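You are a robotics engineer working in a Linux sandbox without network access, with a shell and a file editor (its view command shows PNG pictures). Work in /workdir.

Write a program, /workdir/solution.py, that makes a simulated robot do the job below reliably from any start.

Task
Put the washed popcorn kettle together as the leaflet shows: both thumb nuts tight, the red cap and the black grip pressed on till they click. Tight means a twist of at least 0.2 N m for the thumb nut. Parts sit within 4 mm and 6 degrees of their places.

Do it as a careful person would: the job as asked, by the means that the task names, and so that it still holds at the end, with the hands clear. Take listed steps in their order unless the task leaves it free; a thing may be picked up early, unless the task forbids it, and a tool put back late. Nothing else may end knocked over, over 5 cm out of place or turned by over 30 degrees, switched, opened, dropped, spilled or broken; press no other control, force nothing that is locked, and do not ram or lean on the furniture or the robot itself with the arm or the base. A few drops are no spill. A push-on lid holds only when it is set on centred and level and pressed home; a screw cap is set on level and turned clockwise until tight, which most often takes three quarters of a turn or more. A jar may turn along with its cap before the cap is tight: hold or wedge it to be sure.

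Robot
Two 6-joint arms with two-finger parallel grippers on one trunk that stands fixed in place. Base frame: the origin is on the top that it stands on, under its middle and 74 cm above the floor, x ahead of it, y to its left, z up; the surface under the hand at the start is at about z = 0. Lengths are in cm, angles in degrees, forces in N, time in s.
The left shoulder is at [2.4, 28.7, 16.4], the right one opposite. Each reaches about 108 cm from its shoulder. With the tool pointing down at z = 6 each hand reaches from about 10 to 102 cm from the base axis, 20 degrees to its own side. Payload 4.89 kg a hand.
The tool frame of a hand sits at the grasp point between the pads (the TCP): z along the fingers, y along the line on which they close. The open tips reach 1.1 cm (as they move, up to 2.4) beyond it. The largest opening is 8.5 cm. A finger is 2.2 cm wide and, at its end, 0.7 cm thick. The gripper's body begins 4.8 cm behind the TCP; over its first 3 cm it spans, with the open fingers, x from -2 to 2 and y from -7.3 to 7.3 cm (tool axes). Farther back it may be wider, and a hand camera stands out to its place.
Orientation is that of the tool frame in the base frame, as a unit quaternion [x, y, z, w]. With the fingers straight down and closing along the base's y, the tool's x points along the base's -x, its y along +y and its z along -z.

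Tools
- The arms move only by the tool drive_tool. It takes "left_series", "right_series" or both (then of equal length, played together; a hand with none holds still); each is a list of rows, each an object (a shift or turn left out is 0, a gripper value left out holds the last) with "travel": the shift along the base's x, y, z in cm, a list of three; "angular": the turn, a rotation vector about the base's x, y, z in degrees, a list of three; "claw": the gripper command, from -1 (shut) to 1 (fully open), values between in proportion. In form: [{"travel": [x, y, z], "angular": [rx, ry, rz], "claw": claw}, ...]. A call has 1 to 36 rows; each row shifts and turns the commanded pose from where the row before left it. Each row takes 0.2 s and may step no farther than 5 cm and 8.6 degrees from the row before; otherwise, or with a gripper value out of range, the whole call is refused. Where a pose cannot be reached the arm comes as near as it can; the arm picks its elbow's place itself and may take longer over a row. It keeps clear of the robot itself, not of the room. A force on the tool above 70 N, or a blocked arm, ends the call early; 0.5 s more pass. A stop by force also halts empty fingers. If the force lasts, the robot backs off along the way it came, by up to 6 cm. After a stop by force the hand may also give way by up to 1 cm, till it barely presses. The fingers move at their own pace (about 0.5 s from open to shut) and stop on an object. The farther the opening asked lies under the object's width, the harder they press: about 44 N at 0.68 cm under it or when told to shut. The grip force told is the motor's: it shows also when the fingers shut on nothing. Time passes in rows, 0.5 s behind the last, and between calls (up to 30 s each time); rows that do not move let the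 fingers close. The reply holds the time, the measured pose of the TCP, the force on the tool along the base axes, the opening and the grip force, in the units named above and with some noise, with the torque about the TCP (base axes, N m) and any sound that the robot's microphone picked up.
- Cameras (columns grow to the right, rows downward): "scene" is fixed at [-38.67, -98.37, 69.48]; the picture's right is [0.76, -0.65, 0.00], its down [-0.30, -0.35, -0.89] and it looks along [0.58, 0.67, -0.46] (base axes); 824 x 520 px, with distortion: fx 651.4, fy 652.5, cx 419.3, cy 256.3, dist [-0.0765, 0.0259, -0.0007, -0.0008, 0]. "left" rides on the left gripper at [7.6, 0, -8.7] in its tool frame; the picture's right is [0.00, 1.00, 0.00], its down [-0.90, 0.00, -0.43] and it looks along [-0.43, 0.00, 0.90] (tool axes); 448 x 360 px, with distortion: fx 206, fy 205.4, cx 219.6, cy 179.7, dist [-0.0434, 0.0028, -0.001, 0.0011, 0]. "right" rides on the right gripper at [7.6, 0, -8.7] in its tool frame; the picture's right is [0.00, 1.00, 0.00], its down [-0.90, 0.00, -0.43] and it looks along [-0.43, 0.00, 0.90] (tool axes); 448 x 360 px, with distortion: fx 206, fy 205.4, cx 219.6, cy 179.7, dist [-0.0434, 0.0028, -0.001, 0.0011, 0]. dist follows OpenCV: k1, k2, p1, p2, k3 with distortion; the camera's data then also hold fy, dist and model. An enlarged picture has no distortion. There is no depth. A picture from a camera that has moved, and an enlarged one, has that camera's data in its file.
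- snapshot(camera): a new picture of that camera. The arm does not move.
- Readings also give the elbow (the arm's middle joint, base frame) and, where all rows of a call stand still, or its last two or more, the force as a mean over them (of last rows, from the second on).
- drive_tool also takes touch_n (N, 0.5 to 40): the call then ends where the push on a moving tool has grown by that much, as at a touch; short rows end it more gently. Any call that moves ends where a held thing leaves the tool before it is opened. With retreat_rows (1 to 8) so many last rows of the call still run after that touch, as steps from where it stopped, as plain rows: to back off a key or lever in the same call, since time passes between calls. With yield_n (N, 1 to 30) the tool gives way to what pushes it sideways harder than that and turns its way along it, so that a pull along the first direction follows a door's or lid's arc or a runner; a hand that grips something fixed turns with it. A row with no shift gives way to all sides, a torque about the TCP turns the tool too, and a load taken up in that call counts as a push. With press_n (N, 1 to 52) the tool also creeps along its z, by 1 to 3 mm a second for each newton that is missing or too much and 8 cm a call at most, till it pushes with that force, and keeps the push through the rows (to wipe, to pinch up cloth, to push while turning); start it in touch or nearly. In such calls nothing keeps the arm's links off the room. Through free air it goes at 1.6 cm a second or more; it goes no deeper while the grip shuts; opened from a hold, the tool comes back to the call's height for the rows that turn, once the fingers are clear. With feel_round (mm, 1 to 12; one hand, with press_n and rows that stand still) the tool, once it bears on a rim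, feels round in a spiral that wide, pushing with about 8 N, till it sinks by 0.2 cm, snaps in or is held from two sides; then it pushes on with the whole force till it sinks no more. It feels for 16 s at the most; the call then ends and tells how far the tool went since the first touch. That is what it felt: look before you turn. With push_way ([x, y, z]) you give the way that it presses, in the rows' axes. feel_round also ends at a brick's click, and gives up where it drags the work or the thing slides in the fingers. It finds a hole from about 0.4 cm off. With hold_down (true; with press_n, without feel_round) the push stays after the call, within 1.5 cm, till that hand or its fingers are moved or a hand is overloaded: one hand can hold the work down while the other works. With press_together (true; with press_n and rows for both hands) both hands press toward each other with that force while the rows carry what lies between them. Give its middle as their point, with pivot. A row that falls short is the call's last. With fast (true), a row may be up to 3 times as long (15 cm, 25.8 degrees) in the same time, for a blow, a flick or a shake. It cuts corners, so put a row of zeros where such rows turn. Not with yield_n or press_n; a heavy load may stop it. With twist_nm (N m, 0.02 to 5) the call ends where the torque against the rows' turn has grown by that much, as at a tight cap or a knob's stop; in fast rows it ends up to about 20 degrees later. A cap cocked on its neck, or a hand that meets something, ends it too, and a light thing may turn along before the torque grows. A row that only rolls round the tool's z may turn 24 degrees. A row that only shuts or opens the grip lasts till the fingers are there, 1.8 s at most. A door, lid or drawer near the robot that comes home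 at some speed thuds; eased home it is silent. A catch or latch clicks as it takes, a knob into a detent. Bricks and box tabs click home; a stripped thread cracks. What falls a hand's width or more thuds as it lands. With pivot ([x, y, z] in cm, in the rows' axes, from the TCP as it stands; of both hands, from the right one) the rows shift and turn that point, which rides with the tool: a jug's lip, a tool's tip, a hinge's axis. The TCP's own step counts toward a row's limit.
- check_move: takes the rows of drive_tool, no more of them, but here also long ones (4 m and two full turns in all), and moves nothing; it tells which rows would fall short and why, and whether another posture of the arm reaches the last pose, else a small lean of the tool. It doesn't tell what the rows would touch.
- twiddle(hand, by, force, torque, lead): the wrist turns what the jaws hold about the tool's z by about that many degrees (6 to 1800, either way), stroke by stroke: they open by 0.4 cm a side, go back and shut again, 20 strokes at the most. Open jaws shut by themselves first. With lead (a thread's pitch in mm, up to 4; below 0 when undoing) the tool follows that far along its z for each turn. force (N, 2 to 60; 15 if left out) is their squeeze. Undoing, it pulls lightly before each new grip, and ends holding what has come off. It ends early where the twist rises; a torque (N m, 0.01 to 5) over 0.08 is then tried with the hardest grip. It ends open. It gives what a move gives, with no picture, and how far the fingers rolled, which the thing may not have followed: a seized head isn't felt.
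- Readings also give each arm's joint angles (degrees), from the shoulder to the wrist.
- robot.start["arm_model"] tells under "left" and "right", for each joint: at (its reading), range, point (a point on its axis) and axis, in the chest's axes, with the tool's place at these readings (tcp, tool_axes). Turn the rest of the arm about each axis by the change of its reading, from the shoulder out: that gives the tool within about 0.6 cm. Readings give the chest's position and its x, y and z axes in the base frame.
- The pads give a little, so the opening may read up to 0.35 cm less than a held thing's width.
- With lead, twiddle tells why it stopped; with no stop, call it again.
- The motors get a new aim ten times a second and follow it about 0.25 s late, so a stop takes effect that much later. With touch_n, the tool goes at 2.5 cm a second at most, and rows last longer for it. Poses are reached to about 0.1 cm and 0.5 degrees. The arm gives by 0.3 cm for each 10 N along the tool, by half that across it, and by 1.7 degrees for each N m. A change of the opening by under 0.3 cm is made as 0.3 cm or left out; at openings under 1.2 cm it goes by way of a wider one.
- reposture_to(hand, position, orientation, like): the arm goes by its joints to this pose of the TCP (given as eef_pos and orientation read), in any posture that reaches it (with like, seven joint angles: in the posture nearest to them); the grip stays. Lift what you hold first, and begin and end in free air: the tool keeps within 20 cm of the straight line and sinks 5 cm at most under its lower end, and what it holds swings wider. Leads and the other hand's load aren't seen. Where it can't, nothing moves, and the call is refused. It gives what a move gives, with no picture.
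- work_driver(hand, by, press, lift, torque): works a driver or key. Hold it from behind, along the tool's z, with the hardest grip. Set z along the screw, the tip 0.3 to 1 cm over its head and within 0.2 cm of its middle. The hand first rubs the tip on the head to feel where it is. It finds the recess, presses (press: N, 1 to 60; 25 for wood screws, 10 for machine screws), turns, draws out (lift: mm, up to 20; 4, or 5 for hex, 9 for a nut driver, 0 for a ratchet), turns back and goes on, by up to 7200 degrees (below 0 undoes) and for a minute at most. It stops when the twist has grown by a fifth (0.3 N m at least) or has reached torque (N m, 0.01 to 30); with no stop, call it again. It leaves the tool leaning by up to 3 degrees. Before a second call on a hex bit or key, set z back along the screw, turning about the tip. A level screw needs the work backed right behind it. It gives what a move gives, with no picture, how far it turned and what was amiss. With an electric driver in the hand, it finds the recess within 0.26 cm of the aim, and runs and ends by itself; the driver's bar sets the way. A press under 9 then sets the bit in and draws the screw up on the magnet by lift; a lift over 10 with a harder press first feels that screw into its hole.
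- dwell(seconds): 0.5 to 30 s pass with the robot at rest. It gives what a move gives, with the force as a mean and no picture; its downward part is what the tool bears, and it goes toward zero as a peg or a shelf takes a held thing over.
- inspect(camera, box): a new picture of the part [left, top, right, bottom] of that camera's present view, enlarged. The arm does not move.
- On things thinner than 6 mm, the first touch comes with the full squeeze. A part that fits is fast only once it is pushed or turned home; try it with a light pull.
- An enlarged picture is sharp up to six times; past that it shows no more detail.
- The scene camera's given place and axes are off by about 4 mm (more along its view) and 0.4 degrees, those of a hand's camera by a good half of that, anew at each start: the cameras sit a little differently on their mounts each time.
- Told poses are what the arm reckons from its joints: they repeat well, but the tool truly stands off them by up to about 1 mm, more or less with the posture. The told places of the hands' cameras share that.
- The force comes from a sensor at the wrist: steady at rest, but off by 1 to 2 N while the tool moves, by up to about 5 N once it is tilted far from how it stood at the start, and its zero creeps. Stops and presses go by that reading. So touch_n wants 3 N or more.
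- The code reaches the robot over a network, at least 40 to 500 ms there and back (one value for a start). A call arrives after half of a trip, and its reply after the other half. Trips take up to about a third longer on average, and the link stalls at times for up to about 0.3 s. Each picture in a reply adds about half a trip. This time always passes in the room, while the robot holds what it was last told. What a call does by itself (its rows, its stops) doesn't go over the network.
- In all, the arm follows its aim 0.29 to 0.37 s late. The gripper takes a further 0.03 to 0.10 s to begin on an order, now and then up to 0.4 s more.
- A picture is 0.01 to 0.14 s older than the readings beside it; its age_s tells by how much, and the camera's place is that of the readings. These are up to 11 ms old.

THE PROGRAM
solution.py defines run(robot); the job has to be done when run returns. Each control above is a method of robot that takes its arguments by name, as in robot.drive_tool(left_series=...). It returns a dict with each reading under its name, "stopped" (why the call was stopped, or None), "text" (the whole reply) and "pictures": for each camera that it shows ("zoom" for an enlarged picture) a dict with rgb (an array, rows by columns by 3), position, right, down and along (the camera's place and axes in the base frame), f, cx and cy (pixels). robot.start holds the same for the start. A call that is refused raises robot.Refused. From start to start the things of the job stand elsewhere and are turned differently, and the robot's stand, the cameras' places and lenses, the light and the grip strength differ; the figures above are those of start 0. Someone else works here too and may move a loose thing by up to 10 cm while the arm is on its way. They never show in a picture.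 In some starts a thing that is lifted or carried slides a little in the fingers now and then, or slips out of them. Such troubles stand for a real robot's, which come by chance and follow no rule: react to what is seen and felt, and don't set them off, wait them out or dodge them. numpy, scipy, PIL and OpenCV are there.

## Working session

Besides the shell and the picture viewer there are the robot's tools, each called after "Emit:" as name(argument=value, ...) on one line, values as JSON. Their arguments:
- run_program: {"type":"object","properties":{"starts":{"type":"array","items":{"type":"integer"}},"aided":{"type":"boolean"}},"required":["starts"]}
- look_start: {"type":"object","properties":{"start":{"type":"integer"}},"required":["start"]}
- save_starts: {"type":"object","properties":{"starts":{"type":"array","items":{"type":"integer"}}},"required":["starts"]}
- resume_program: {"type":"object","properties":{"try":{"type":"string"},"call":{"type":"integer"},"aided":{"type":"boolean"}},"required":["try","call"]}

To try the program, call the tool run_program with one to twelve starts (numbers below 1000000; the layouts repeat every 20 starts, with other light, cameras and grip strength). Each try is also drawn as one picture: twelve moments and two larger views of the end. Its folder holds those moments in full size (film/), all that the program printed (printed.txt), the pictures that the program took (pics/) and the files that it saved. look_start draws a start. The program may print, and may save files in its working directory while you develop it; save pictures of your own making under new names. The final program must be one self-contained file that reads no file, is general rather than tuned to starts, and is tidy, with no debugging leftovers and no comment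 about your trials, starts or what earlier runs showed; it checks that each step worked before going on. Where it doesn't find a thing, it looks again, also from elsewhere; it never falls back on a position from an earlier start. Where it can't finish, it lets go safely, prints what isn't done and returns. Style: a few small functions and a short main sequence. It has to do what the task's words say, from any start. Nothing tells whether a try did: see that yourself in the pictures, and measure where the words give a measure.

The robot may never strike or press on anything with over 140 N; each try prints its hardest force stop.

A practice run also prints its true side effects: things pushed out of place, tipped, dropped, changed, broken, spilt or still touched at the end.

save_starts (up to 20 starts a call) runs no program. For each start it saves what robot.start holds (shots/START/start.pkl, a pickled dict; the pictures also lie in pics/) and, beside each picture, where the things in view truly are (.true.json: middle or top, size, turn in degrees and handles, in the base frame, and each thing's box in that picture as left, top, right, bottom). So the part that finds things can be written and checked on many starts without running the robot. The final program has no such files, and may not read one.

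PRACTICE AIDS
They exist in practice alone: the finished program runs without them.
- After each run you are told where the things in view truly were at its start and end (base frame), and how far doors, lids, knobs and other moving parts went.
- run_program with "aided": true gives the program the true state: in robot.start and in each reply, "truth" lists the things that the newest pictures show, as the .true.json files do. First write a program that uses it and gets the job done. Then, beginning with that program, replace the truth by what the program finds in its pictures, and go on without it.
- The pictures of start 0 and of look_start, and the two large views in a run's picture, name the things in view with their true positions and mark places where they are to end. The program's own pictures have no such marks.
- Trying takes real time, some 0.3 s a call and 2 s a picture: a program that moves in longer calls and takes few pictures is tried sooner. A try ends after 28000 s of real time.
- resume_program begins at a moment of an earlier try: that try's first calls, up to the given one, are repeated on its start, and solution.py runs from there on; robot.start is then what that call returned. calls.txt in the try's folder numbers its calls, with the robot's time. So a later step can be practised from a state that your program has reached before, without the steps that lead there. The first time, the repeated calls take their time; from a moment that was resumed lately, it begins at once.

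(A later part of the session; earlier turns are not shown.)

```bash
cd /workdir && cat src/e_finding.py src/f_arm.py src/g_hands.py
```

```text
# ---------------------------------------------------------------- finding things in a picture

def middle_of(kind, frame):
    points = apply(frame, kind.cloud)
    return (points.min(0) + points.max(0)) / 2


def stencil(points, step):
    """A filter that gives the mean within the shape of these level points, less the mean just round it."""
    size, band = int(np.abs(points).max() / step) + 7, int(1.4 / step)
    within, hull = np.zeros((2, 2 * size + 1, 2 * size + 1), np.float32)
    shrink = 1 - np.minimum(0.3 / np.maximum(norm(points, axis=1, keepdims=True), 0.1), 1)
    for share in (1, 0.8, 0.6, 0.4):
        within[tuple(np.round(points * shrink * share / step + size).astype(int).T)] = 1
    cv2.fillConvexPoly(hull, cv2.convexHull(np.round(points[:, ::-1] / step + size).astype(np.int32)), 1)
    away = cv2.distanceTransform((hull == 0).astype(np.uint8), cv2.DIST_L2, 5)
    around = (away > 0.4 * band) & (away <= max(band, 2))
    return within / within.sum() - around / around.sum(dtype=np.float32)


def guesses(kind, rest, picture, area):
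    """Resting poses within an area (two corners) where the picture has the kind's tint in its shape, best first."""
    rest = shifted(rest, -middle_of(kind, rest) * (1, 1, 0))
    points, level = apply(rest, kind.cloud), apply(rest, (0, 0, kind.level))[2]
    points = points[np.abs(points[:, 2] - level) < 2.2]
    size = norm(points[:, :2], axis=1).max()
    step = np.clip(size / 25, 0.25, 0.7)
    places = np.stack(np.meshgrid(*[np.arange(*span, step) for span in np.transpose(area)], 0, indexing="ij"), -1)[:, :, 0]
    uv = picture.project(places + level * UP)
    shown = picture.sample(picture.clear, uv)
    tinted = picture.sample(picture.tints, uv)[..., kind.tint] * shown + 0.4 * (1 - shown)
    period = kind.period if abs(rest[2, 2]) > 0.99 else 360
    yaws = np.arange(0, period or 1, np.clip(np.degrees(2.5 * step / size), 5, 20))
    scores = np.array([cv2.filter2D(tinted, -1, stencil(apply(flat(yaw=yaw), points)[:, :2], step)) for yaw in yaws])
    yaws, scores = yaws[scores.argmax(0)], scores.max(0)
    while scores.max() > 0.4:
        spot = np.unravel_index(scores.argmax(), scores.shape)
        yield flat(*places[spot], yaws[spot]) @ rest, scores.max()
        scores[norm(places - places[spot], axis=2) < size + 0.5] = 0


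def refine(kind, pictures, frame, reach, turn):
    """Fit a resting thing's pose within this reach and turn; also tells what share of its outline is seen."""
    middle = middle_of(kind, frame)
    size = norm(apply(frame, kind.cloud)[:, :2] - middle[:2], axis=1).max()
    step = max(1.5 / pictures[0].pixels_per_cm(middle), reach / 14)
    turns = np.arange(0, turn + 1e-6, np.degrees(step / size)) if kind.period or frame[2, 2] < 0.99 else np.zeros(1)
    starts = [flat(*middle, yaw) @ pose(-middle) @ frame for yaw in np.unique([turns, -turns])]
    rough = slide(kind.outline, pictures, starts, spread(reach, step))
    return fit(kind.outline, pictures, rough, (0.3, 0.3, 0, 0, 0, 3))


# ---------------------------------------------------------------- moving an arm

class Arm:
    """One arm: its readings, its camera, and ways that keep clear of the room's things."""

    def __init__(self, robot, side, room):
        self.robot, self.side, self.room = robot, side, room
        self.mirror = np.diag([1, -1 if side == "left" else 1, 1, 1])
        self.mount = np.eye(4)      # correction of the camera's told pose
        self.kettle = None          # the shell's pose as this arm finds it
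        self.part = None            # what the hand holds
        self.hold = None            # the held part's pose in the tool's frame
        self.read(robot.start)
        self.aim = self.tool
        self.lens = robot.start["pictures"][side]
        self.lens_mount = inv(self.tool) @ told_pose(self.lens)

    def read(self, reply):
        value = lambda name: np.array(reply[f"{self.side}_{name}"], float)
        self.tool = pose(value("eef_pos"), Rotation.from_quat(value("orientation")).as_rotvec(degrees=True))
        self.opening, self.force, self.torque = float(value("width")), value("force"), value("wrist_torque")
        self.reply = reply
        return reply

    def balls(self, tools, opening):
        """The arm, and the hand with its load, as balls in the base frame; the free space that the hand's need."""
        _, groups = linkage(joints_for(self.mirror @ tools @ self.mirror))
        hand = hand_balls(opening)
        if self.part:
            cloud = self.part.kind.cloud
            hand = np.vstack([hand, [(*point, 0.1, 0.3) for point in apply(self.hold, cloud[::len(cloud) // 50 + 1])]])
        places = hand[:, :3] @ tools[:, :3, :3].transpose(0, 2, 1) + tools[:, None, :3, 3]
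        return [group @ self.mirror for group in groups] + [np.insert(places, 3, hand[:, 3], axis=2)], hand[:, 4]

    def gaps(self, tools, opening, obstacles):
        """For each tool pose the free space round each ball of the arm (negative out of reach), and what each needs."""
        (upper, fore, wrist, hand), need = self.balls(np.array(tools), opening)
        other = next(arm for arm in self.room.arms if arm is not self)
        balls = np.concatenate([upper[:, 6:], fore, wrist, hand], 1)
        gaps = np.full(balls.shape[:2], -9.0)
        fine = np.isfinite(balls).all((1, 2))
        balls, upper, fore, hand = balls[fine], upper[fine], fore[fine], hand[fine]
        nearest = obstacles.query(balls[..., :3], distance_upper_bound=10)[0]
        free = np.min([nearest, balls[..., 2] + 0.4, self.room.wall - balls[..., 1]], 0) - balls[..., 3]
        free = np.minimum(free, gap_between(balls, np.concatenate(other.balls(other.tool[None], other.opening)[0], 1)) - 2)
        outer, own = wrist.shape[1] + hand.shape[1], hand.shape[1]
        free[:, -outer:] = np.minimum(free[:, -outer:], gap_between(balls[:, -outer:], upper) - 1.5)
        free[:, -own:] = np.minimum(free[:, -own:], gap_between(hand, fore))
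        gaps[fine] = free
        return gaps, np.concatenate([np.full(gaps.shape[1] - own, 2.5), need])

    def crowding(self, tools, opening, obstacles):
        """For each tool pose: 0 with room to spare, 1 where something would be touched, more where it is out of reach."""
        gaps, need = self.gaps(tools, opening, obstacles)
        return np.maximum(1 - (gaps / need).min(1), 0)

    def ways_to(self, goal):
        """Ways to the goal, the plainest first, each as a list of tool poses."""
        start, end = ends = joints_for(self.mirror @ np.array([self.aim, goal]) @ self.mirror)
        random = np.random.default_rng(0)
        for attempt in range(400):
            rise = 2 * attempt if attempt < 12 else random.uniform(0, 25)
            lifted = [raised(tool, rise) if attempt % 2 else backed(tool, rise) for tool in (self.aim, goal)]
            vias = joints_for(self.mirror @ np.array(lifted) @ self.mirror)
            vias = np.where(np.isnan(vias), ends, vias)
            detour = [vias.mean(0) + random.normal(0, min(attempt / 4, 30), 6)] if attempt >= 12 else []
            stops = [start, vias[0], *detour, vias[1], end]
            counts = [int(np.ceil(np.abs((b - a) / (3, 3, 4, 6, 6, 7)).max())) for a, b in zip(stops, stops[1:])]
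            legs = [np.linspace(a, b, n, endpoint=False) for a, b, n in zip(stops, stops[1:], counts)]
            yield self.mirror @ linkage(np.vstack([*legs, end]))[0] @ self.mirror

    def travel(self, goal, then=None, ignore=()):
        """Go to the goal clear of everything; only if the arm could go on from there to the pose then."""
        obstacles, refusals = self.room.obstacles(ignore), 0
        if np.isnan(joints_for(self.mirror @ np.array([self.aim, goal]) @ self.mirror)).any():
            raise Trouble(f"the {self.side} arm can't reach there")
        for way in self.ways_to(goal):
            gaps, need = self.gaps(way, self.opening, obstacles)
            if (gaps >= np.minimum(np.maximum(need, 2), np.minimum(gaps[0], gaps[-1]) * 0.9 - 0.1)).all():
                checked = [*way[::len(way) // 30 + 1], goal, goal if then is None else then]
                rows = [self.row(*step_between(a, b)) for a, b in zip([self.aim] + checked, checked)]
                if "every row is in reach" in self.robot.check_move(**{f"{self.side}_series": rows})["text"]:
                    if self.move(*way[1:], goal)["stopped"] or norm(step_between(self.tool, goal)[0]) > 1.5:
                        raise Trouble(f"the {self.side} arm was stopped on its way")
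                    return
                refusals += 1
                if refusals > 5:
                    break
        raise Trouble(f"the {self.side} arm has no free way")

    @staticmethod
    def row(shift, turn):
        return {"travel": shift.tolist(), "angular": turn.tolist()}

    def drive(self, rows, **options):
        return self.read(self.robot.drive_tool(**{f"{self.side}_series": rows}, **options))

    def move(self, *stops, pace=4.0, **options):
        """Go in straight lines through these tool poses, at so many cm a row."""
        rows = []
        for a, b in zip((self.aim,) + stops, stops):
            shift, turn = step_between(a, b)
            count = int(np.ceil(max(norm(shift) / pace, norm(turn) / 8.4, 0.01)))
            rows += [self.row(shift / count, turn / count)] * count
        for first in range(0, len(rows), 36):
            if self.drive(rows[first:first + 36], **options)["stopped"]:
                break
        self.aim = self.tool if self.reply["stopped"] or norm(self.tool[:3, 3] - stops[-1][:3, 3]) > 1.5 else stops[-1]
        return self.reply

    def settle(self, goal):
        """Go to a near pose and take out what the arm is still off by."""
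        self.move(goal, goal, pace=1.5)
        for _ in range(3):
            shift, turn = step_between(self.tool, goal)
            if norm(shift) < 0.05 and norm(turn) < 0.6:
                break
            self.drive([self.row(shift, turn * (norm(turn) > 0.6)), {}])

    def jaws(self, opening):
        self.drive([{"claw": float(np.clip(2 * opening / FULL_OPENING - 1, -1, 1))}])
        return self.opening

    def picture(self, around=None):
        """A picture from the hand's camera: the whole view, or enlarged round these points."""
        hidden = [apply(self.tool, block) for block in finger_blocks(self.opening)]
        if around is None:
            return Picture(self.robot.snapshot(camera=self.side)["pictures"][self.side], self.mount, hidden)
        lens, seen = self.lens, apply(inv(self.tool @ self.lens_mount @ self.mount), around)
        uv = lens["f"] * seen[:, :2] / np.maximum(seen[:, 2:], 1) + (lens["cx"], lens["cy"])
        size = np.array(lens["rgb"].shape[1::-1])
        half = size / 2 * np.clip(1.1 * (np.ptp(uv, axis=0) / size).max(), 1 / 6, 1)
        middle = np.clip((uv.min(0) + uv.max(0)) / 2, half, size - half)
        box = [int(round(edge)) for edge in (*(middle - half), *(middle + half))]
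        return Picture(self.robot.inspect(camera=self.side, box=box)["pictures"]["zoom"], self.mount, hidden)


class Room:
    """What is known of the table: the things on it and the wall beside it."""

    def __init__(self, robot):
        self.things, self.wall = [], 57.0
        self.arms = [Arm(robot, side, self) for side in ("right", "left")]

    def obstacles(self, ignore=()):
        held = [arm.part for arm in self.arms]
        clouds = [apply(thing.pose, thing.kind.cloud) for thing in self.things if thing not in held and thing not in ignore]
        return cKDTree(np.vstack([STAND] + clouds))


# ---------------------------------------------------------------- looking closely, taking and putting down

def margin_round(thing, margin):
    points = apply(thing.pose, thing.kind.cloud)
    return np.vstack([points + shift for shift in margin * np.vstack([np.eye(3), -np.eye(3)])])


def look_closely(arm, thing, reach=1.0, play=(0.3, 0.3, 0, 0, 0, 3)):
    """Correct a thing's pose from an enlarged picture; tells what share of its outline was seen."""
    pictures = [arm.picture(margin_round(thing, reach + 0.3))]
    rough = slide(thing.kind.outline, pictures, thing.pose, spread(reach, 0.06))
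    thing.pose, found = fit(thing.kind.outline, pictures, rough, play)
    return found


def open_for(kind):
    return min(kind.width + 2.2, FULL_OPENING)


def placings(arm, kind, hold, place, rise, ignore):
    """The poses that a part may take at its place, best first, with how crowded the hand would be there."""
    options = np.array([place @ flat(yaw=yaw) for yaw in np.arange(0, 360, kind.period)])
    tools, obstacles = options @ inv(hold), arm.room.obstacles(ignore)
    crowding = np.max([arm.crowding(t, kind.width + 1, obstacles) for t in (tools, raised(tools, rise), backed(tools, 3))], 0)
    order = np.argsort(crowding + awkwardness(arm, tools))
    return options[order], crowding[order]


def awkwardness(arm, tools):
    """A small cost that prefers upright tools and joints far from their limits."""
    joints = np.nan_to_num(joints_for(arm.mirror @ tools @ arm.mirror))
    off_middle = np.abs(joints - JOINT_RANGE.mean(0)) / np.ptp(JOINT_RANGE, axis=0) * 2
    return np.arccos(np.clip(-tools[:, 2, 2], -1, 1)) * 0.6 + 0.1 * (off_middle ** 4).sum(1) + 0.001 * np.abs(joints[:, 0])


def grasp_options(room, thing):
    """The arms and grasps that can take a thing where it lies, best first."""
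    options, obstacles = [], room.obstacles([thing])
    tools = thing.pose @ thing.kind.grasps
    for arm in room.arms:
        crowding = np.max([arm.crowding(backed(tools, back), open_for(thing.kind), obstacles) for back in (0, 3.5, 7)], 0)
        options += [(cost, arm, grasp) for cost, crowded, grasp in zip(crowding + awkwardness(arm, tools), crowding, thing.kind.grasps) if crowded < 0.9]
    return [option[1:] for option in sorted(options, key=lambda option: option[0])]
```

```bash
cd /workdir && cut -c1-260 exp/common.py && cat exp/e6.py && cat devs.py offline.py mont.py && ls runs
```

```text
import pickle,json,base64,zlib,time
np.set_printoptions(suppress=True,linewidth=200,precision=2)
def six(T): return np.concatenate([T[:3,3],Rotation.from_matrix(T[:3,:3]).as_rotvec(degrees=True)]).round(2)
class Spy:
    "counts calls, keeps the truth"
    def __init__(s,robot): s.r=robot; s.start=robot.start; s.Refused=robot.Refused; s.n=0; s.truth=robot.start.get('truth',[]); s.loud=False
    def __getattr__(s,name):
        def call(**k):
            s.n+=1; r=getattr(s.r,name)(**k)
            if r.get('truth'): s.truth=r['truth']
            if s.loud and name not in('snapshot','inspect'): print('   #%d'%s.n,name,{a:b for a,b in k.items() if 'series' not in a},'->',r['text'][:s.loud].replace('\n',' | '))
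            return r
        return call
def calibrate_(a,K):
    pics=[]
    for yaw,tilt,h in [(0,0,15),(90,0,15),(-90,0,15),(180,0,15)]:
        a.travel(backed(K@pointing((0,0,2),yaw,tilt),h))
        pics+=[a.picture(apply(K,drum(6.6,2,2)))]+[a.picture(apply(K,P)+block((-1.5,)*3,(1.5,)*3,9)) for P in([0,10.4,11.5],[0,-10.4,11.5],[-13,0,8])]
    a.kettle,found=fit(shell_outline,pics,K,(.5,.5,.05,0,0,1),blurs=(.25,.12,.06,.03,.015),camera_play=[.3,.3,.3,.4,.4,.4,.5])
    a.mount=inv(Picture(pics[0].data).pose)@pics[0].pose
NAMES={'kettle shell':SHELL,'kettle leaflet':LEAFLET,'wooden rest':REST,'inner pot':POT,'stirrer':STIRRER,'spacer':SPACER,'crossbar':BAR,'thumb nut':NUT,'half lid':LID,'shaft bush':BUSH,'drive gear':GEAR,'handle grip':GRIP,'shaft cap':CAP}
def frame_of(n,c,yaw):
    x,y,z=c; f=flat(x,y,0,yaw)
    if n=='kettle shell': return flat(x+2.8,y)
    if n in('kettle leaflet','wooden rest'): return f@flat(yaw=90)
    if n=='crossbar': return f@flat(0,0,1.4,90)
    if n=='half lid': return f@flat(0,4.9,0,-90)
    if n=='handle grip': return f@pose((3.5,0,1.08),(0,-86.4,0))
    return f
def from_layout(robot,room):
    tr=robot.start['truth']
    lay=max(LAY.values(),key=lambda l:sum(any(norm(np.subtract(t['c'],u['centre']))<.2 for t in l) for u in tr))
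    for t in lay:
        n=t['name']
        if n in NAMES: room.things.append(Thing(NAMES[n],frame_of(n,t['c'],t['yaw'])))
        if n=='kettle shell': K=room.things[-1].pose; room.wall=K[1,3]+64.5
    return K
def save(room,name):
    pickle.dump(dict(scene={k:v for k,v in (SCENE or {}).items() if k!='rgb'},n=room.arms[0].robot.n,wall=room.wall,things=[(t.kind.name,t.pose,{k:v for k,v in vars(t).items() if k not in('kind','pose')}) for t in room.things],
      arms=[dict(mount=a.mount,kettle=a.kettle,aim=a.aim,hold=a.hold,lens=a.lens,lens_mount=a.lens_mount,part=room.things.index(a.part) if a.part else None) for a in room.arms]),open('state_%s.pkl'%name,'wb'))
    print('== saved',name,'at call',room.arms[0].robot.n)
def restore(robot):
    S=pickle.loads(zlib.decompress(base64.b64decode(STATE))); robot.n=S['n']
    start=dict(robot.start); start['pictures']={s:dict(S['arms'][i]['lens']) for i,s in enumerate(('right','left'))}; robot.start=start
    globals()['SCENE']=S.get('scene'); room=Room(robot); room.wall=S['wall']; K={k.name:k for k in NAMES.values()}
    for n,p,more in S['things']: room.things.append(Thing(K[n],p)); vars(room.things[-1]).update(more)
    for a,d in zip(room.arms,S['arms']): vars(a).update(d); a.part=None if d['part'] is None else room.things[d['part']]
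    return room
def shot(pic,outline,frame,name):
    im=np.clip(pic.rgb[...,::-1]*1.2*(0.7+0.3*pic.clear[...,None]),0,255).astype(np.uint8).copy()
    for t in traces_of([pic],outline,frame) if outline else []:
        wh,w=t.nearest_edges(max(1.2,.015*t.scale))
        for uv,s in zip(t.uv,w): cv2.circle(im,tuple(int(x) for x in np.round(uv*8)),6,(0,255,0) if s>.3 else (255,0,255),-1,cv2.LINE_AA,3)
    cv2.imwrite('v_%s.png'%name,im)
def scene(robot,P,name,z=5):
    p=SCENE; v=np.array([p['right'],p['down'],p['along']])@(np.array(P)-p['position'])
    u=np.clip(p['cx']+p['f']*v[0]/v[2],412/z,824-412/z); w=np.clip(p['cy']+p['f']*v[1]/v[2],260/z,520-260/z)
    cv2.imwrite('v_%s.png'%name,robot.inspect(camera='scene',box=[int(u-412/z),int(w-260/z),int(u+412/z),int(w+260/z)])['pictures']['zoom']['rgb'][...,::-1])
LAY={'0': [{'name': 'inner pot', 'c': [54.0, 12.7, 4.1], 'yaw': -177.0}, {'name': 'stirrer', 'c': [29.0, -25.0, 6.3], 'yaw': -65.0}, {'name': 'crossbar', 'c': [46.3, -32.7, 1.7], 'yaw': -91.0}, {'name': 'spacer', 'c': [34.2, -45.7, 0.8], 'yaw': 179.0}, {'name'
PARK={'right':pointing((38,-62,46),0),'left':pointing((42,36,46),-20)}
def st(a,tag): print('  ',tag,six(a.tool)[:3],'w',a.opening,'g',a.reply[a.side+'_grip_force'],'F',a.force,'T',a.torque,'stop:',(a.reply['stopped'] or '')[:90])
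def choose_(room,t,place,rise,upright=False,side=None):
    for a,g in grasp_options(room,t):
        if upright and g[2,2]>-.999 or side and a.side!=side: continue
        if placings(a,t.kind,inv(g),place(a),rise,[t])[1][0]<.8: return a,g
    raise Trouble('no grasp')
def take_(room,t,place,rise,tag,upright=False,side=None):
    a,g=choose_(room,t,place,rise,upright,side); k=t.kind
    for o in room.arms:
        if o is not a and apart(o.tool,PARK[o.side])>1: o.travel(PARK[o.side])
    a.jaws(open_for(k)); a.travel(backed(t.pose@g,7),then=t.pose@g)
    p0=t.pose; f=look_closely(a,t); print(tag,a.side,'tilt',round(180-tilt_of(t.pose@g)),'found',round(f,2),six(inv(p0)@t.pose))
    if f<.4:
        a.picture(); n=[n for n in NAMES if NAMES[n] is k][0]; u=min([u for u in a.robot.truth if u['name']==n],key=lambda u:norm(u['centre'][:2]-t.pose[:2,3])); t.pose=frame_of(n,u['centre'],u['yaw']); print('MOVED',u)
        return take_(room,t,place,rise,tag,upright,side)
    a.move(backed(t.pose@g,7)); a.move(t.pose@g,touch_n=8); st(a,'down'); a.settle(t.pose@g)
    a.jaws(0); st(a,'shut')
    p=a.picture(margin_round(t,.3)); p1,f=fit(k.outline,[p],t.pose,(.2,.2,0,0,0,3)); shot(p,k.outline,p1,tag+'_a'); print('   gripped',round(f,2),six(inv(t.pose)@p1))
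    a.part,a.hold=t,inv(a.tool)@p1; a.move(backed(a.aim,5),pace=1.5); st(a,'lifted'); held_(a,tag+'_b')
    return a
def held_(a,tag):
    t=a.part; t.pose=a.tool@a.hold; p=a.picture(margin_round(t,.3)); p1,f=fit(t.kind.outline,[p],t.pose,(.2,.2,.2,2,2,3)); shot(p,t.kind.outline,p1,tag)
    print('   held',round(f,2),six(inv(t.pose)@p1),'hold',six(a.hold)); return p1
def bring_(a,place,rise,tag):
    t=a.part; P=placings(a,t.kind,a.hold,place,rise,[t])[0][0]; T=P@inv(a.hold)
    a.travel(raised(T,rise+2)); a.settle(raised(T,rise)); held_(a,tag+'_c'); st(a,'above'); return T
def lower_(a,T,beyond=.5,touch=5):
    a.move(raised(T,-beyond),pace=.3,touch_n=touch); st(a,'lowered'); print('   off by',a.tool[:3,3]-T[:3,3],a.reply['text'][:0])
def release_(a,rise=6):
    t=a.part; t.pose=a.tool@a.hold; a.jaws(t.kind.width+1); a.part=None; a.move(backed(a.aim,rise),pace=1.5)
def truth_(a,*names):
    a.robot.snapshot(camera='scene'); T=list(a.robot.truth); a.picture(); T+=[u for u in a.robot.truth if u not in T]
    for u in T:
        if u['name'] in names: print('   TRUTH',u['name'],u['centre'],u['yaw'],u['tilt'],u['foot_top_z'])
def of(room,k): return [t for t in room.things if t.kind is k]
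def shaft_(a,t,tag):
    pics=[]; c=flat(*t.pose[:2,3],2.5); tip=apply(c,(0,0,12.2))
    opts=np.array([backed(pointing(tip,y,20),4) for y in range(0,360,30)]); cost=a.crowding(opts,a.opening,a.room.obstacles())+awkwardness(a,opts)
    a.travel(opts[cost.argmin()]); pics.append(a.picture(tip+block((-1,)*3,(1,)*3,9)))
    t.pose,f=max([fit(shaft_outline,pics,slide(shaft_outline,pics,c@flat(yaw=y),spread(.6,.04)),(.1,.1,0,0,0,8),blurs=(.03,.015)) for y in range(0,90,15)],key=lambda r:r[1])
    shot(pics[0],shaft_outline,t.pose,tag); print('   shaft',round(f,2),six(inv(a.kettle)@t.pose))
SPIRAL=sorted([np.array([.12*(i+j/2),.104*j,0]) for i in range(-4,5) for j in range(-4,5)],key=norm)[:19]
def thread_(a,T,entry):
    for d in SPIRAL:
        E=raised(shifted(T,d),entry); a.settle(raised(E,.3)); a.move(raised(E,-.7),pace=.2,touch_n=4); st(a,'hop %s %.2f'%(d[:2],a.tool[2,3]-E[2,3]))
        if a.tool[2,3]<E[2,3]-.3: return shifted(T,d)
        a.move(raised(a.aim,.3))
    raise Trouble('no entry')
def seat_(a,T,touch=6):
    for _ in range(6):
        z=a.tool[2,3]; a.move(raised(a.aim,T[2,3]-.3-a.aim[2,3]),pace=.3,touch_n=touch); st(a,'seat %.2f'%(a.tool[2,3]-T[2,3]))
        if a.tool[2,3]<T[2,3]+.08 or z-a.tool[2,3]<.03: break
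def screw_(a,T):
    for i in range(5):
        r=a.read(a.robot.twiddle(hand=a.side,by=1800,force=15,torque=.3,lead=1.0)); st(a,'twiddled %.2f'%(a.tool[2,3]-T[2,3])); print('    ',{k:v for k,v in r.items() if k[:4] not in('left','righ','ches','text','trut')})
        if r['stopped'] or a.tool[2,3]-T[2,3]<.05: break
    a.aim=a.tool; a.part.pose=a.tool@a.hold; a.part=None; a.move(backed(a.tool,6)); truth_(a,'thumb nut')
import traceback
def info(r): print('     ',{k:v for k,v in r.items() if k[:4] not in('left','righ','ches','text','trut','pict')})
def keep(a,P,name,r=3):
    p=a.picture(np.array(P)+block((-r,)*3,(r,)*3,9)); KEEP[name]=dict(data=p.data,mount=a.mount,tool=a.tool,opening=a.opening,truth=a.robot.truth); cv2.imwrite('v_%s.png'%name,p.rgb[...,::-1])
KEEP={}
def press_(a,top,tag,forces=(10,20,30,45)):
    opts=np.array([pointing(np.add(top,(0,0,2.42)),y) for y in range(0,360,30)]); cost=a.crowding(opts,0,a.room.obstacles())*0+awkwardness(a,opts)
    T=opts[cost.argmin()]; a.jaws(0); a.travel(raised(T,3)); a.settle(raised(T,1.2)); a.move(raised(T,-1.5),pace=.2,touch_n=4); st(a,'touch '+tag); print('   tip z',a.tool[2,3]-2.42)
    for f in forces:
        r=a.drive([{}]*8,press_n=f); st(a,'press %d'%f); info(r); truth_(a,'kettle shell')
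        if a.tool[2,3]<T[2,3]-2.5: break
    print(r['text'][-700:])
    a.aim=a.tool; a.move(raised(a.tool,6),pace=.5)
def find_grip(room,t):
    c=apply(t.pose,(0,0,3.5)); best=[]
    for a in room.arms[::-1]:
        opts=np.array([backed(pointing((*c[:2],1),y,25),12) for y in range(0,360,30)]); cost=a.crowding(opts,a.opening,room.obstacles())+awkwardness(a,opts)
        if cost.min()<1.2: break
    for o in room.arms:
        if o is not a and apart(o.tool,PARK[o.side])>1: o.travel(PARK[o.side])
    a.travel(opts[cost.argmin()]); a.picture(); c=[u for u in a.robot.truth if u['name']=='handle grip'][0]['centre']
    pics=[a.picture(np.array(c)+block((-4,-4,0),(4,4,0),9))]
    res=[fit(GRIP.outline,pics,slide(GRIP.outline,pics,frame_of('handle grip',c,y),spread(.6,.06)),(.3,.3,0,0,0,6)) for y in range(0,360,10)]
    t.pose,f=max(res,key=lambda r:r[1]); shot(pics[0],GRIP.outline,t.pose,'findgrip'); print('grip',f,six(t.pose),[round(r[1],2) for r in res])
def run(robot):
    global SCENE
    SCENE=robot.start['pictures']['scene']; t0=time.time()
    robot=Spy(robot); room=Room(robot); K=from_layout(robot,room); R,L=room.arms
    for a in room.arms: a.move(raised(a.tool,42-a.tool[2,3]))
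    for a in room.arms: a.travel(PARK[a.side])
    for a in room.arms: calibrate_(a,K); a.travel(PARK[a.side]); print(six(a.kettle))
    save(room,'cal'); print('real',time.time()-t0)
    try:
        t=of(room,POT)[0]; pl=lambda a:a.kettle@flat(z=2.2); a=take_(room,t,pl,11,'pot'); T=bring_(a,pl(a),11,'pot'); lower_(a,T); release_(a)
        S=t=of(room,STIRRER)[0]; pl=lambda a:a.kettle@flat(z=2.6); a=take_(room,t,pl,9,'stir'); T=bring_(a,pl(a),9,'stir'); lower_(a,T); release_(a)
        for i,(t,at) in enumerate(zip(of(room,SPACER),STUDS)):
            pl=lambda a:a.kettle@flat(*at,9); a=take_(room,t,pl,4,'sp%d'%i); T=bring_(a,pl(a),4,'sp%d'%i); T=thread_(a,T,3.3); seat_(a,T); release_(a)
        a.jaws(5); shaft_(a,S,'shaft0')
        t=of(room,BAR)[0]; pl=lambda a:flat(*S.pose[:2,3],10.6,yaw_of(a.kettle)); a=take_(room,t,pl,5.5,'bar'); T=bring_(a,pl(a),5.5,'bar'); T=thread_(a,T,4.5)
        d=np.append(a.kettle[:2,3]-S.pose[:2,3],0); T2=shifted(T,d); a.move(raised(T,3)); a.settle(raised(T2,2.1)); T=thread_(a,T2,1.72); seat_(a,T); release_(a); truth_(a,'crossbar','stirrer'); 
        a.jaws(5); shaft_(a,S,'shaft1')
        t=of(room,BUSH)[0]; pl=lambda a:flat(*S.pose[:2,3],11.1); a=take_(room,t,pl,5,'bush'); T=bring_(a,pl(a),5,'bush'); T=thread_(a,T,4.0); seat_(a,T); release_(a); truth_(a,'shaft bush','stirrer'); 
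        a.jaws(5); shaft_(a,S,'shaft2'); a.travel(PARK[a.side]); save(room,'bush'); print('real',time.time()-t0)
        t=of(room,GEAR)[0]; pl=lambda a:S.pose@flat(z=10); a=take_(room,t,pl,3.5,'gear',True); T=bring_(a,pl(a),3.5,'gear'); T=thread_(a,T,2.6); seat_(a,T); release_(a); truth_(a,'drive gear','stirrer'); 
        keep(a,t.pose[:3,3],'gear_on'); a.jaws(5); shaft_(a,S,'shaft3'); a.travel(PARK[a.side]); save(room,'gear')
        t=of(room,CAP)[0]; pl=lambda a:flat(*S.pose[:2,3],14.1); a=take_(room,t,pl,2,'cap'); T=bring_(a,pl(a),2,'cap'); seat_(a,T); release_(a); truth_(a,'shaft cap'); keep(a,t.pose[:3,3],'cap_on'); save(room,'capon')
        press_(a,apply(t.pose,(0,0,1.7)),'cap'); truth_(a,'shaft cap','drive gear','stirrer'); a.jaws(5); keep(a,t.pose[:3,3],'cap_in'); a.travel(PARK[a.side]); save(room,'cap')
    except Exception: traceback.print_exc()
    try:
        for a in room.arms:
            if a.part: release_(a)
            a.travel(PARK[a.side])
        t=of(room,GRIP)[0]; find_grip(room,t); pl=lambda a:a.kettle@flat(*PEG,6.5); a=take_(room,t,pl,3.5,'grip'); T=bring_(a,pl(a),3.5,'grip'); T=thread_(a,T,2.53); seat_(a,T); keep(a,t.pose[:3,3],'grip_held'); release_(a); truth_(a,'handle grip','kettle shell'); keep(a,t.pose[:3,3],'grip_on',5); save(room,'gripon')
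        press_(a,apply(t.pose,(0,0,7)),'grip',(10,15,20,30,45)); truth_(a,'handle grip','kettle shell'); a.jaws(5); keep(a,t.pose[:3,3],'grip_in',5); a.travel(PARK[a.side])
    except Exception: traceback.print_exc()
    pickle.dump(KEEP,open('keep.pkl','wb')); print('real',time.time()-t0)
"dev: survey data"
exec(open('/workdir/offline.py').read())
from mont import mont
def surveys():
    for f in sorted(glob.glob('/workdir/runs/00[78]_start*/survey.pkl'),key=lambda f:f.split('start')[1]):
        n=int(f.split('start')[1].split('/')[0]); D=pickle.load(open(f,'rb')); pics=[]
        for d in D[1:]:
            side,p=list(d['pictures'].items())[0]; T=told_pose(p)
            tool=T@inv(LM); pic=Picture(p,np.eye(4),[apply(tool,b) for b in finger_blocks(8.52)]); pic.truth=d['truth']; pic.tool=tool; pic.side=side; pics.append(pic)
        yield n,pics
LM=np.array([[0,-.9026,-.4305,7.6],[1,0,0,0],[0,-.4305,.9026,-8.7],[0,0,0,1]])
COL=[(128,128,128),(255,0,0),(0,200,255),(0,140,140),(0,0,255),(255,0,255),(0,0,0),(0,180,0),(200,200,0),(120,60,200),(60,120,200)]
def scatter(P,fx,fy,xr,yr,size=700):
    im=np.full((size,size,3),255,np.uint8); m=lambda x,y:(int((x-xr[0])/(xr[1]-xr[0])*size),int(size-(y-yr[0])/(yr[1]-yr[0])*size))
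    for v in np.arange(-5,5,.25):
        cv2.line(im,m(v,yr[0]),m(v,yr[1]),(225,)*3); cv2.line(im,m(xr[0],v),m(xr[1],v),(225,)*3); cv2.putText(im,'%g'%v,(m(v,0)[0],size-3),0,.35,(0,0,0)); cv2.putText(im,'%g'%v,(0,m(0,v)[1]),0,.35,(0,0,0))
    for i,(k,v) in enumerate(P.items()):
        cv2.putText(im,k,(40,15+14*i),0,.45,COL[i%11])
        for c in v: cv2.circle(im,m(fx(c),fy(c)),1 if k=='all' else 2,COL[i%11],-1)
    return im
"dev: restore a saved state without the robot"
import glob,pickle,base64,zlib,sys
exec(''.join(open(f).read() for f in sorted(glob.glob('/workdir/src/*_*.py'))))
exec(open('/workdir/exp/common.py').read())
def load_state(f):
    global STATE
    STATE=base64.b64encode(zlib.compress(open(f,'rb').read()))
    S=pickle.load(open(f,'rb'))
    class Rb: pass
    rb=Rb(); rb.start={}
    for s,d in zip(('right','left'),S['arms']):
        T=d['aim']; rb.start.update({s+'_eef_pos':T[:3,3],s+'_orientation':Rotation.from_matrix(T[:3,:3]).as_quat(),s+'_width':5,s+'_force':[0,0,0],s+'_wrist_torque':[0,0,0]})
    return restore(rb)
import sys,cv2,numpy as np
def mont(files,out,cols=2,scale=1.0,gain=1.0):
    ims=[cv2.imread(f) if isinstance(f,str) else f for f in files]
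    h=max(i.shape[0] for i in ims);w=max(i.shape[1] for i in ims)
    rows=(len(ims)+cols-1)//cols
    M=np.zeros((rows*h,cols*w,3),np.uint8)
    for k,i in enumerate(ims):
        i=np.clip(i*gain,0,255).astype(np.uint8)
        if isinstance(files[k],str): cv2.putText(i,files[k].split('/')[-1][:-4],(3,12),0,0.4,(0,255,255),1)
        M[k//cols*h:k//cols*h+i.shape[0],k%cols*w:k%cols*w+i.shape[1]]=i
    if scale!=1: M=cv2.resize(M,None,fx=scale,fy=scale,interpolation=cv2.INTER_AREA if scale<1 else cv2.INTER_CUBIC)
    cv2.imwrite(out,M)
if __name__=='__main__':
    mont(sys.argv[5:],sys.argv[1],int(sys.argv[2]),float(sys.argv[3]),float(sys.argv[4]))
002_start0
003_start0
004_start0
005_start0
006_start0
007_start20
007_start21
007_start22
007_start23
007_start24
007_start25
007_start26
007_start27
007_start28
007_start29
008_start30
008_start31
008_start32
008_start33
008_start34
008_start35
008_start36
008_start37
008_start38
008_start39
009_start0
010_start0
011_start0
012_start40
012_start45
013_start40
013_start42
013_start45
014_start42
014_start45
015_start49
016_start56
017_start56
018_start56
019_start56
020_start56
021_start56
022_start42
022_start49
022_start56
```

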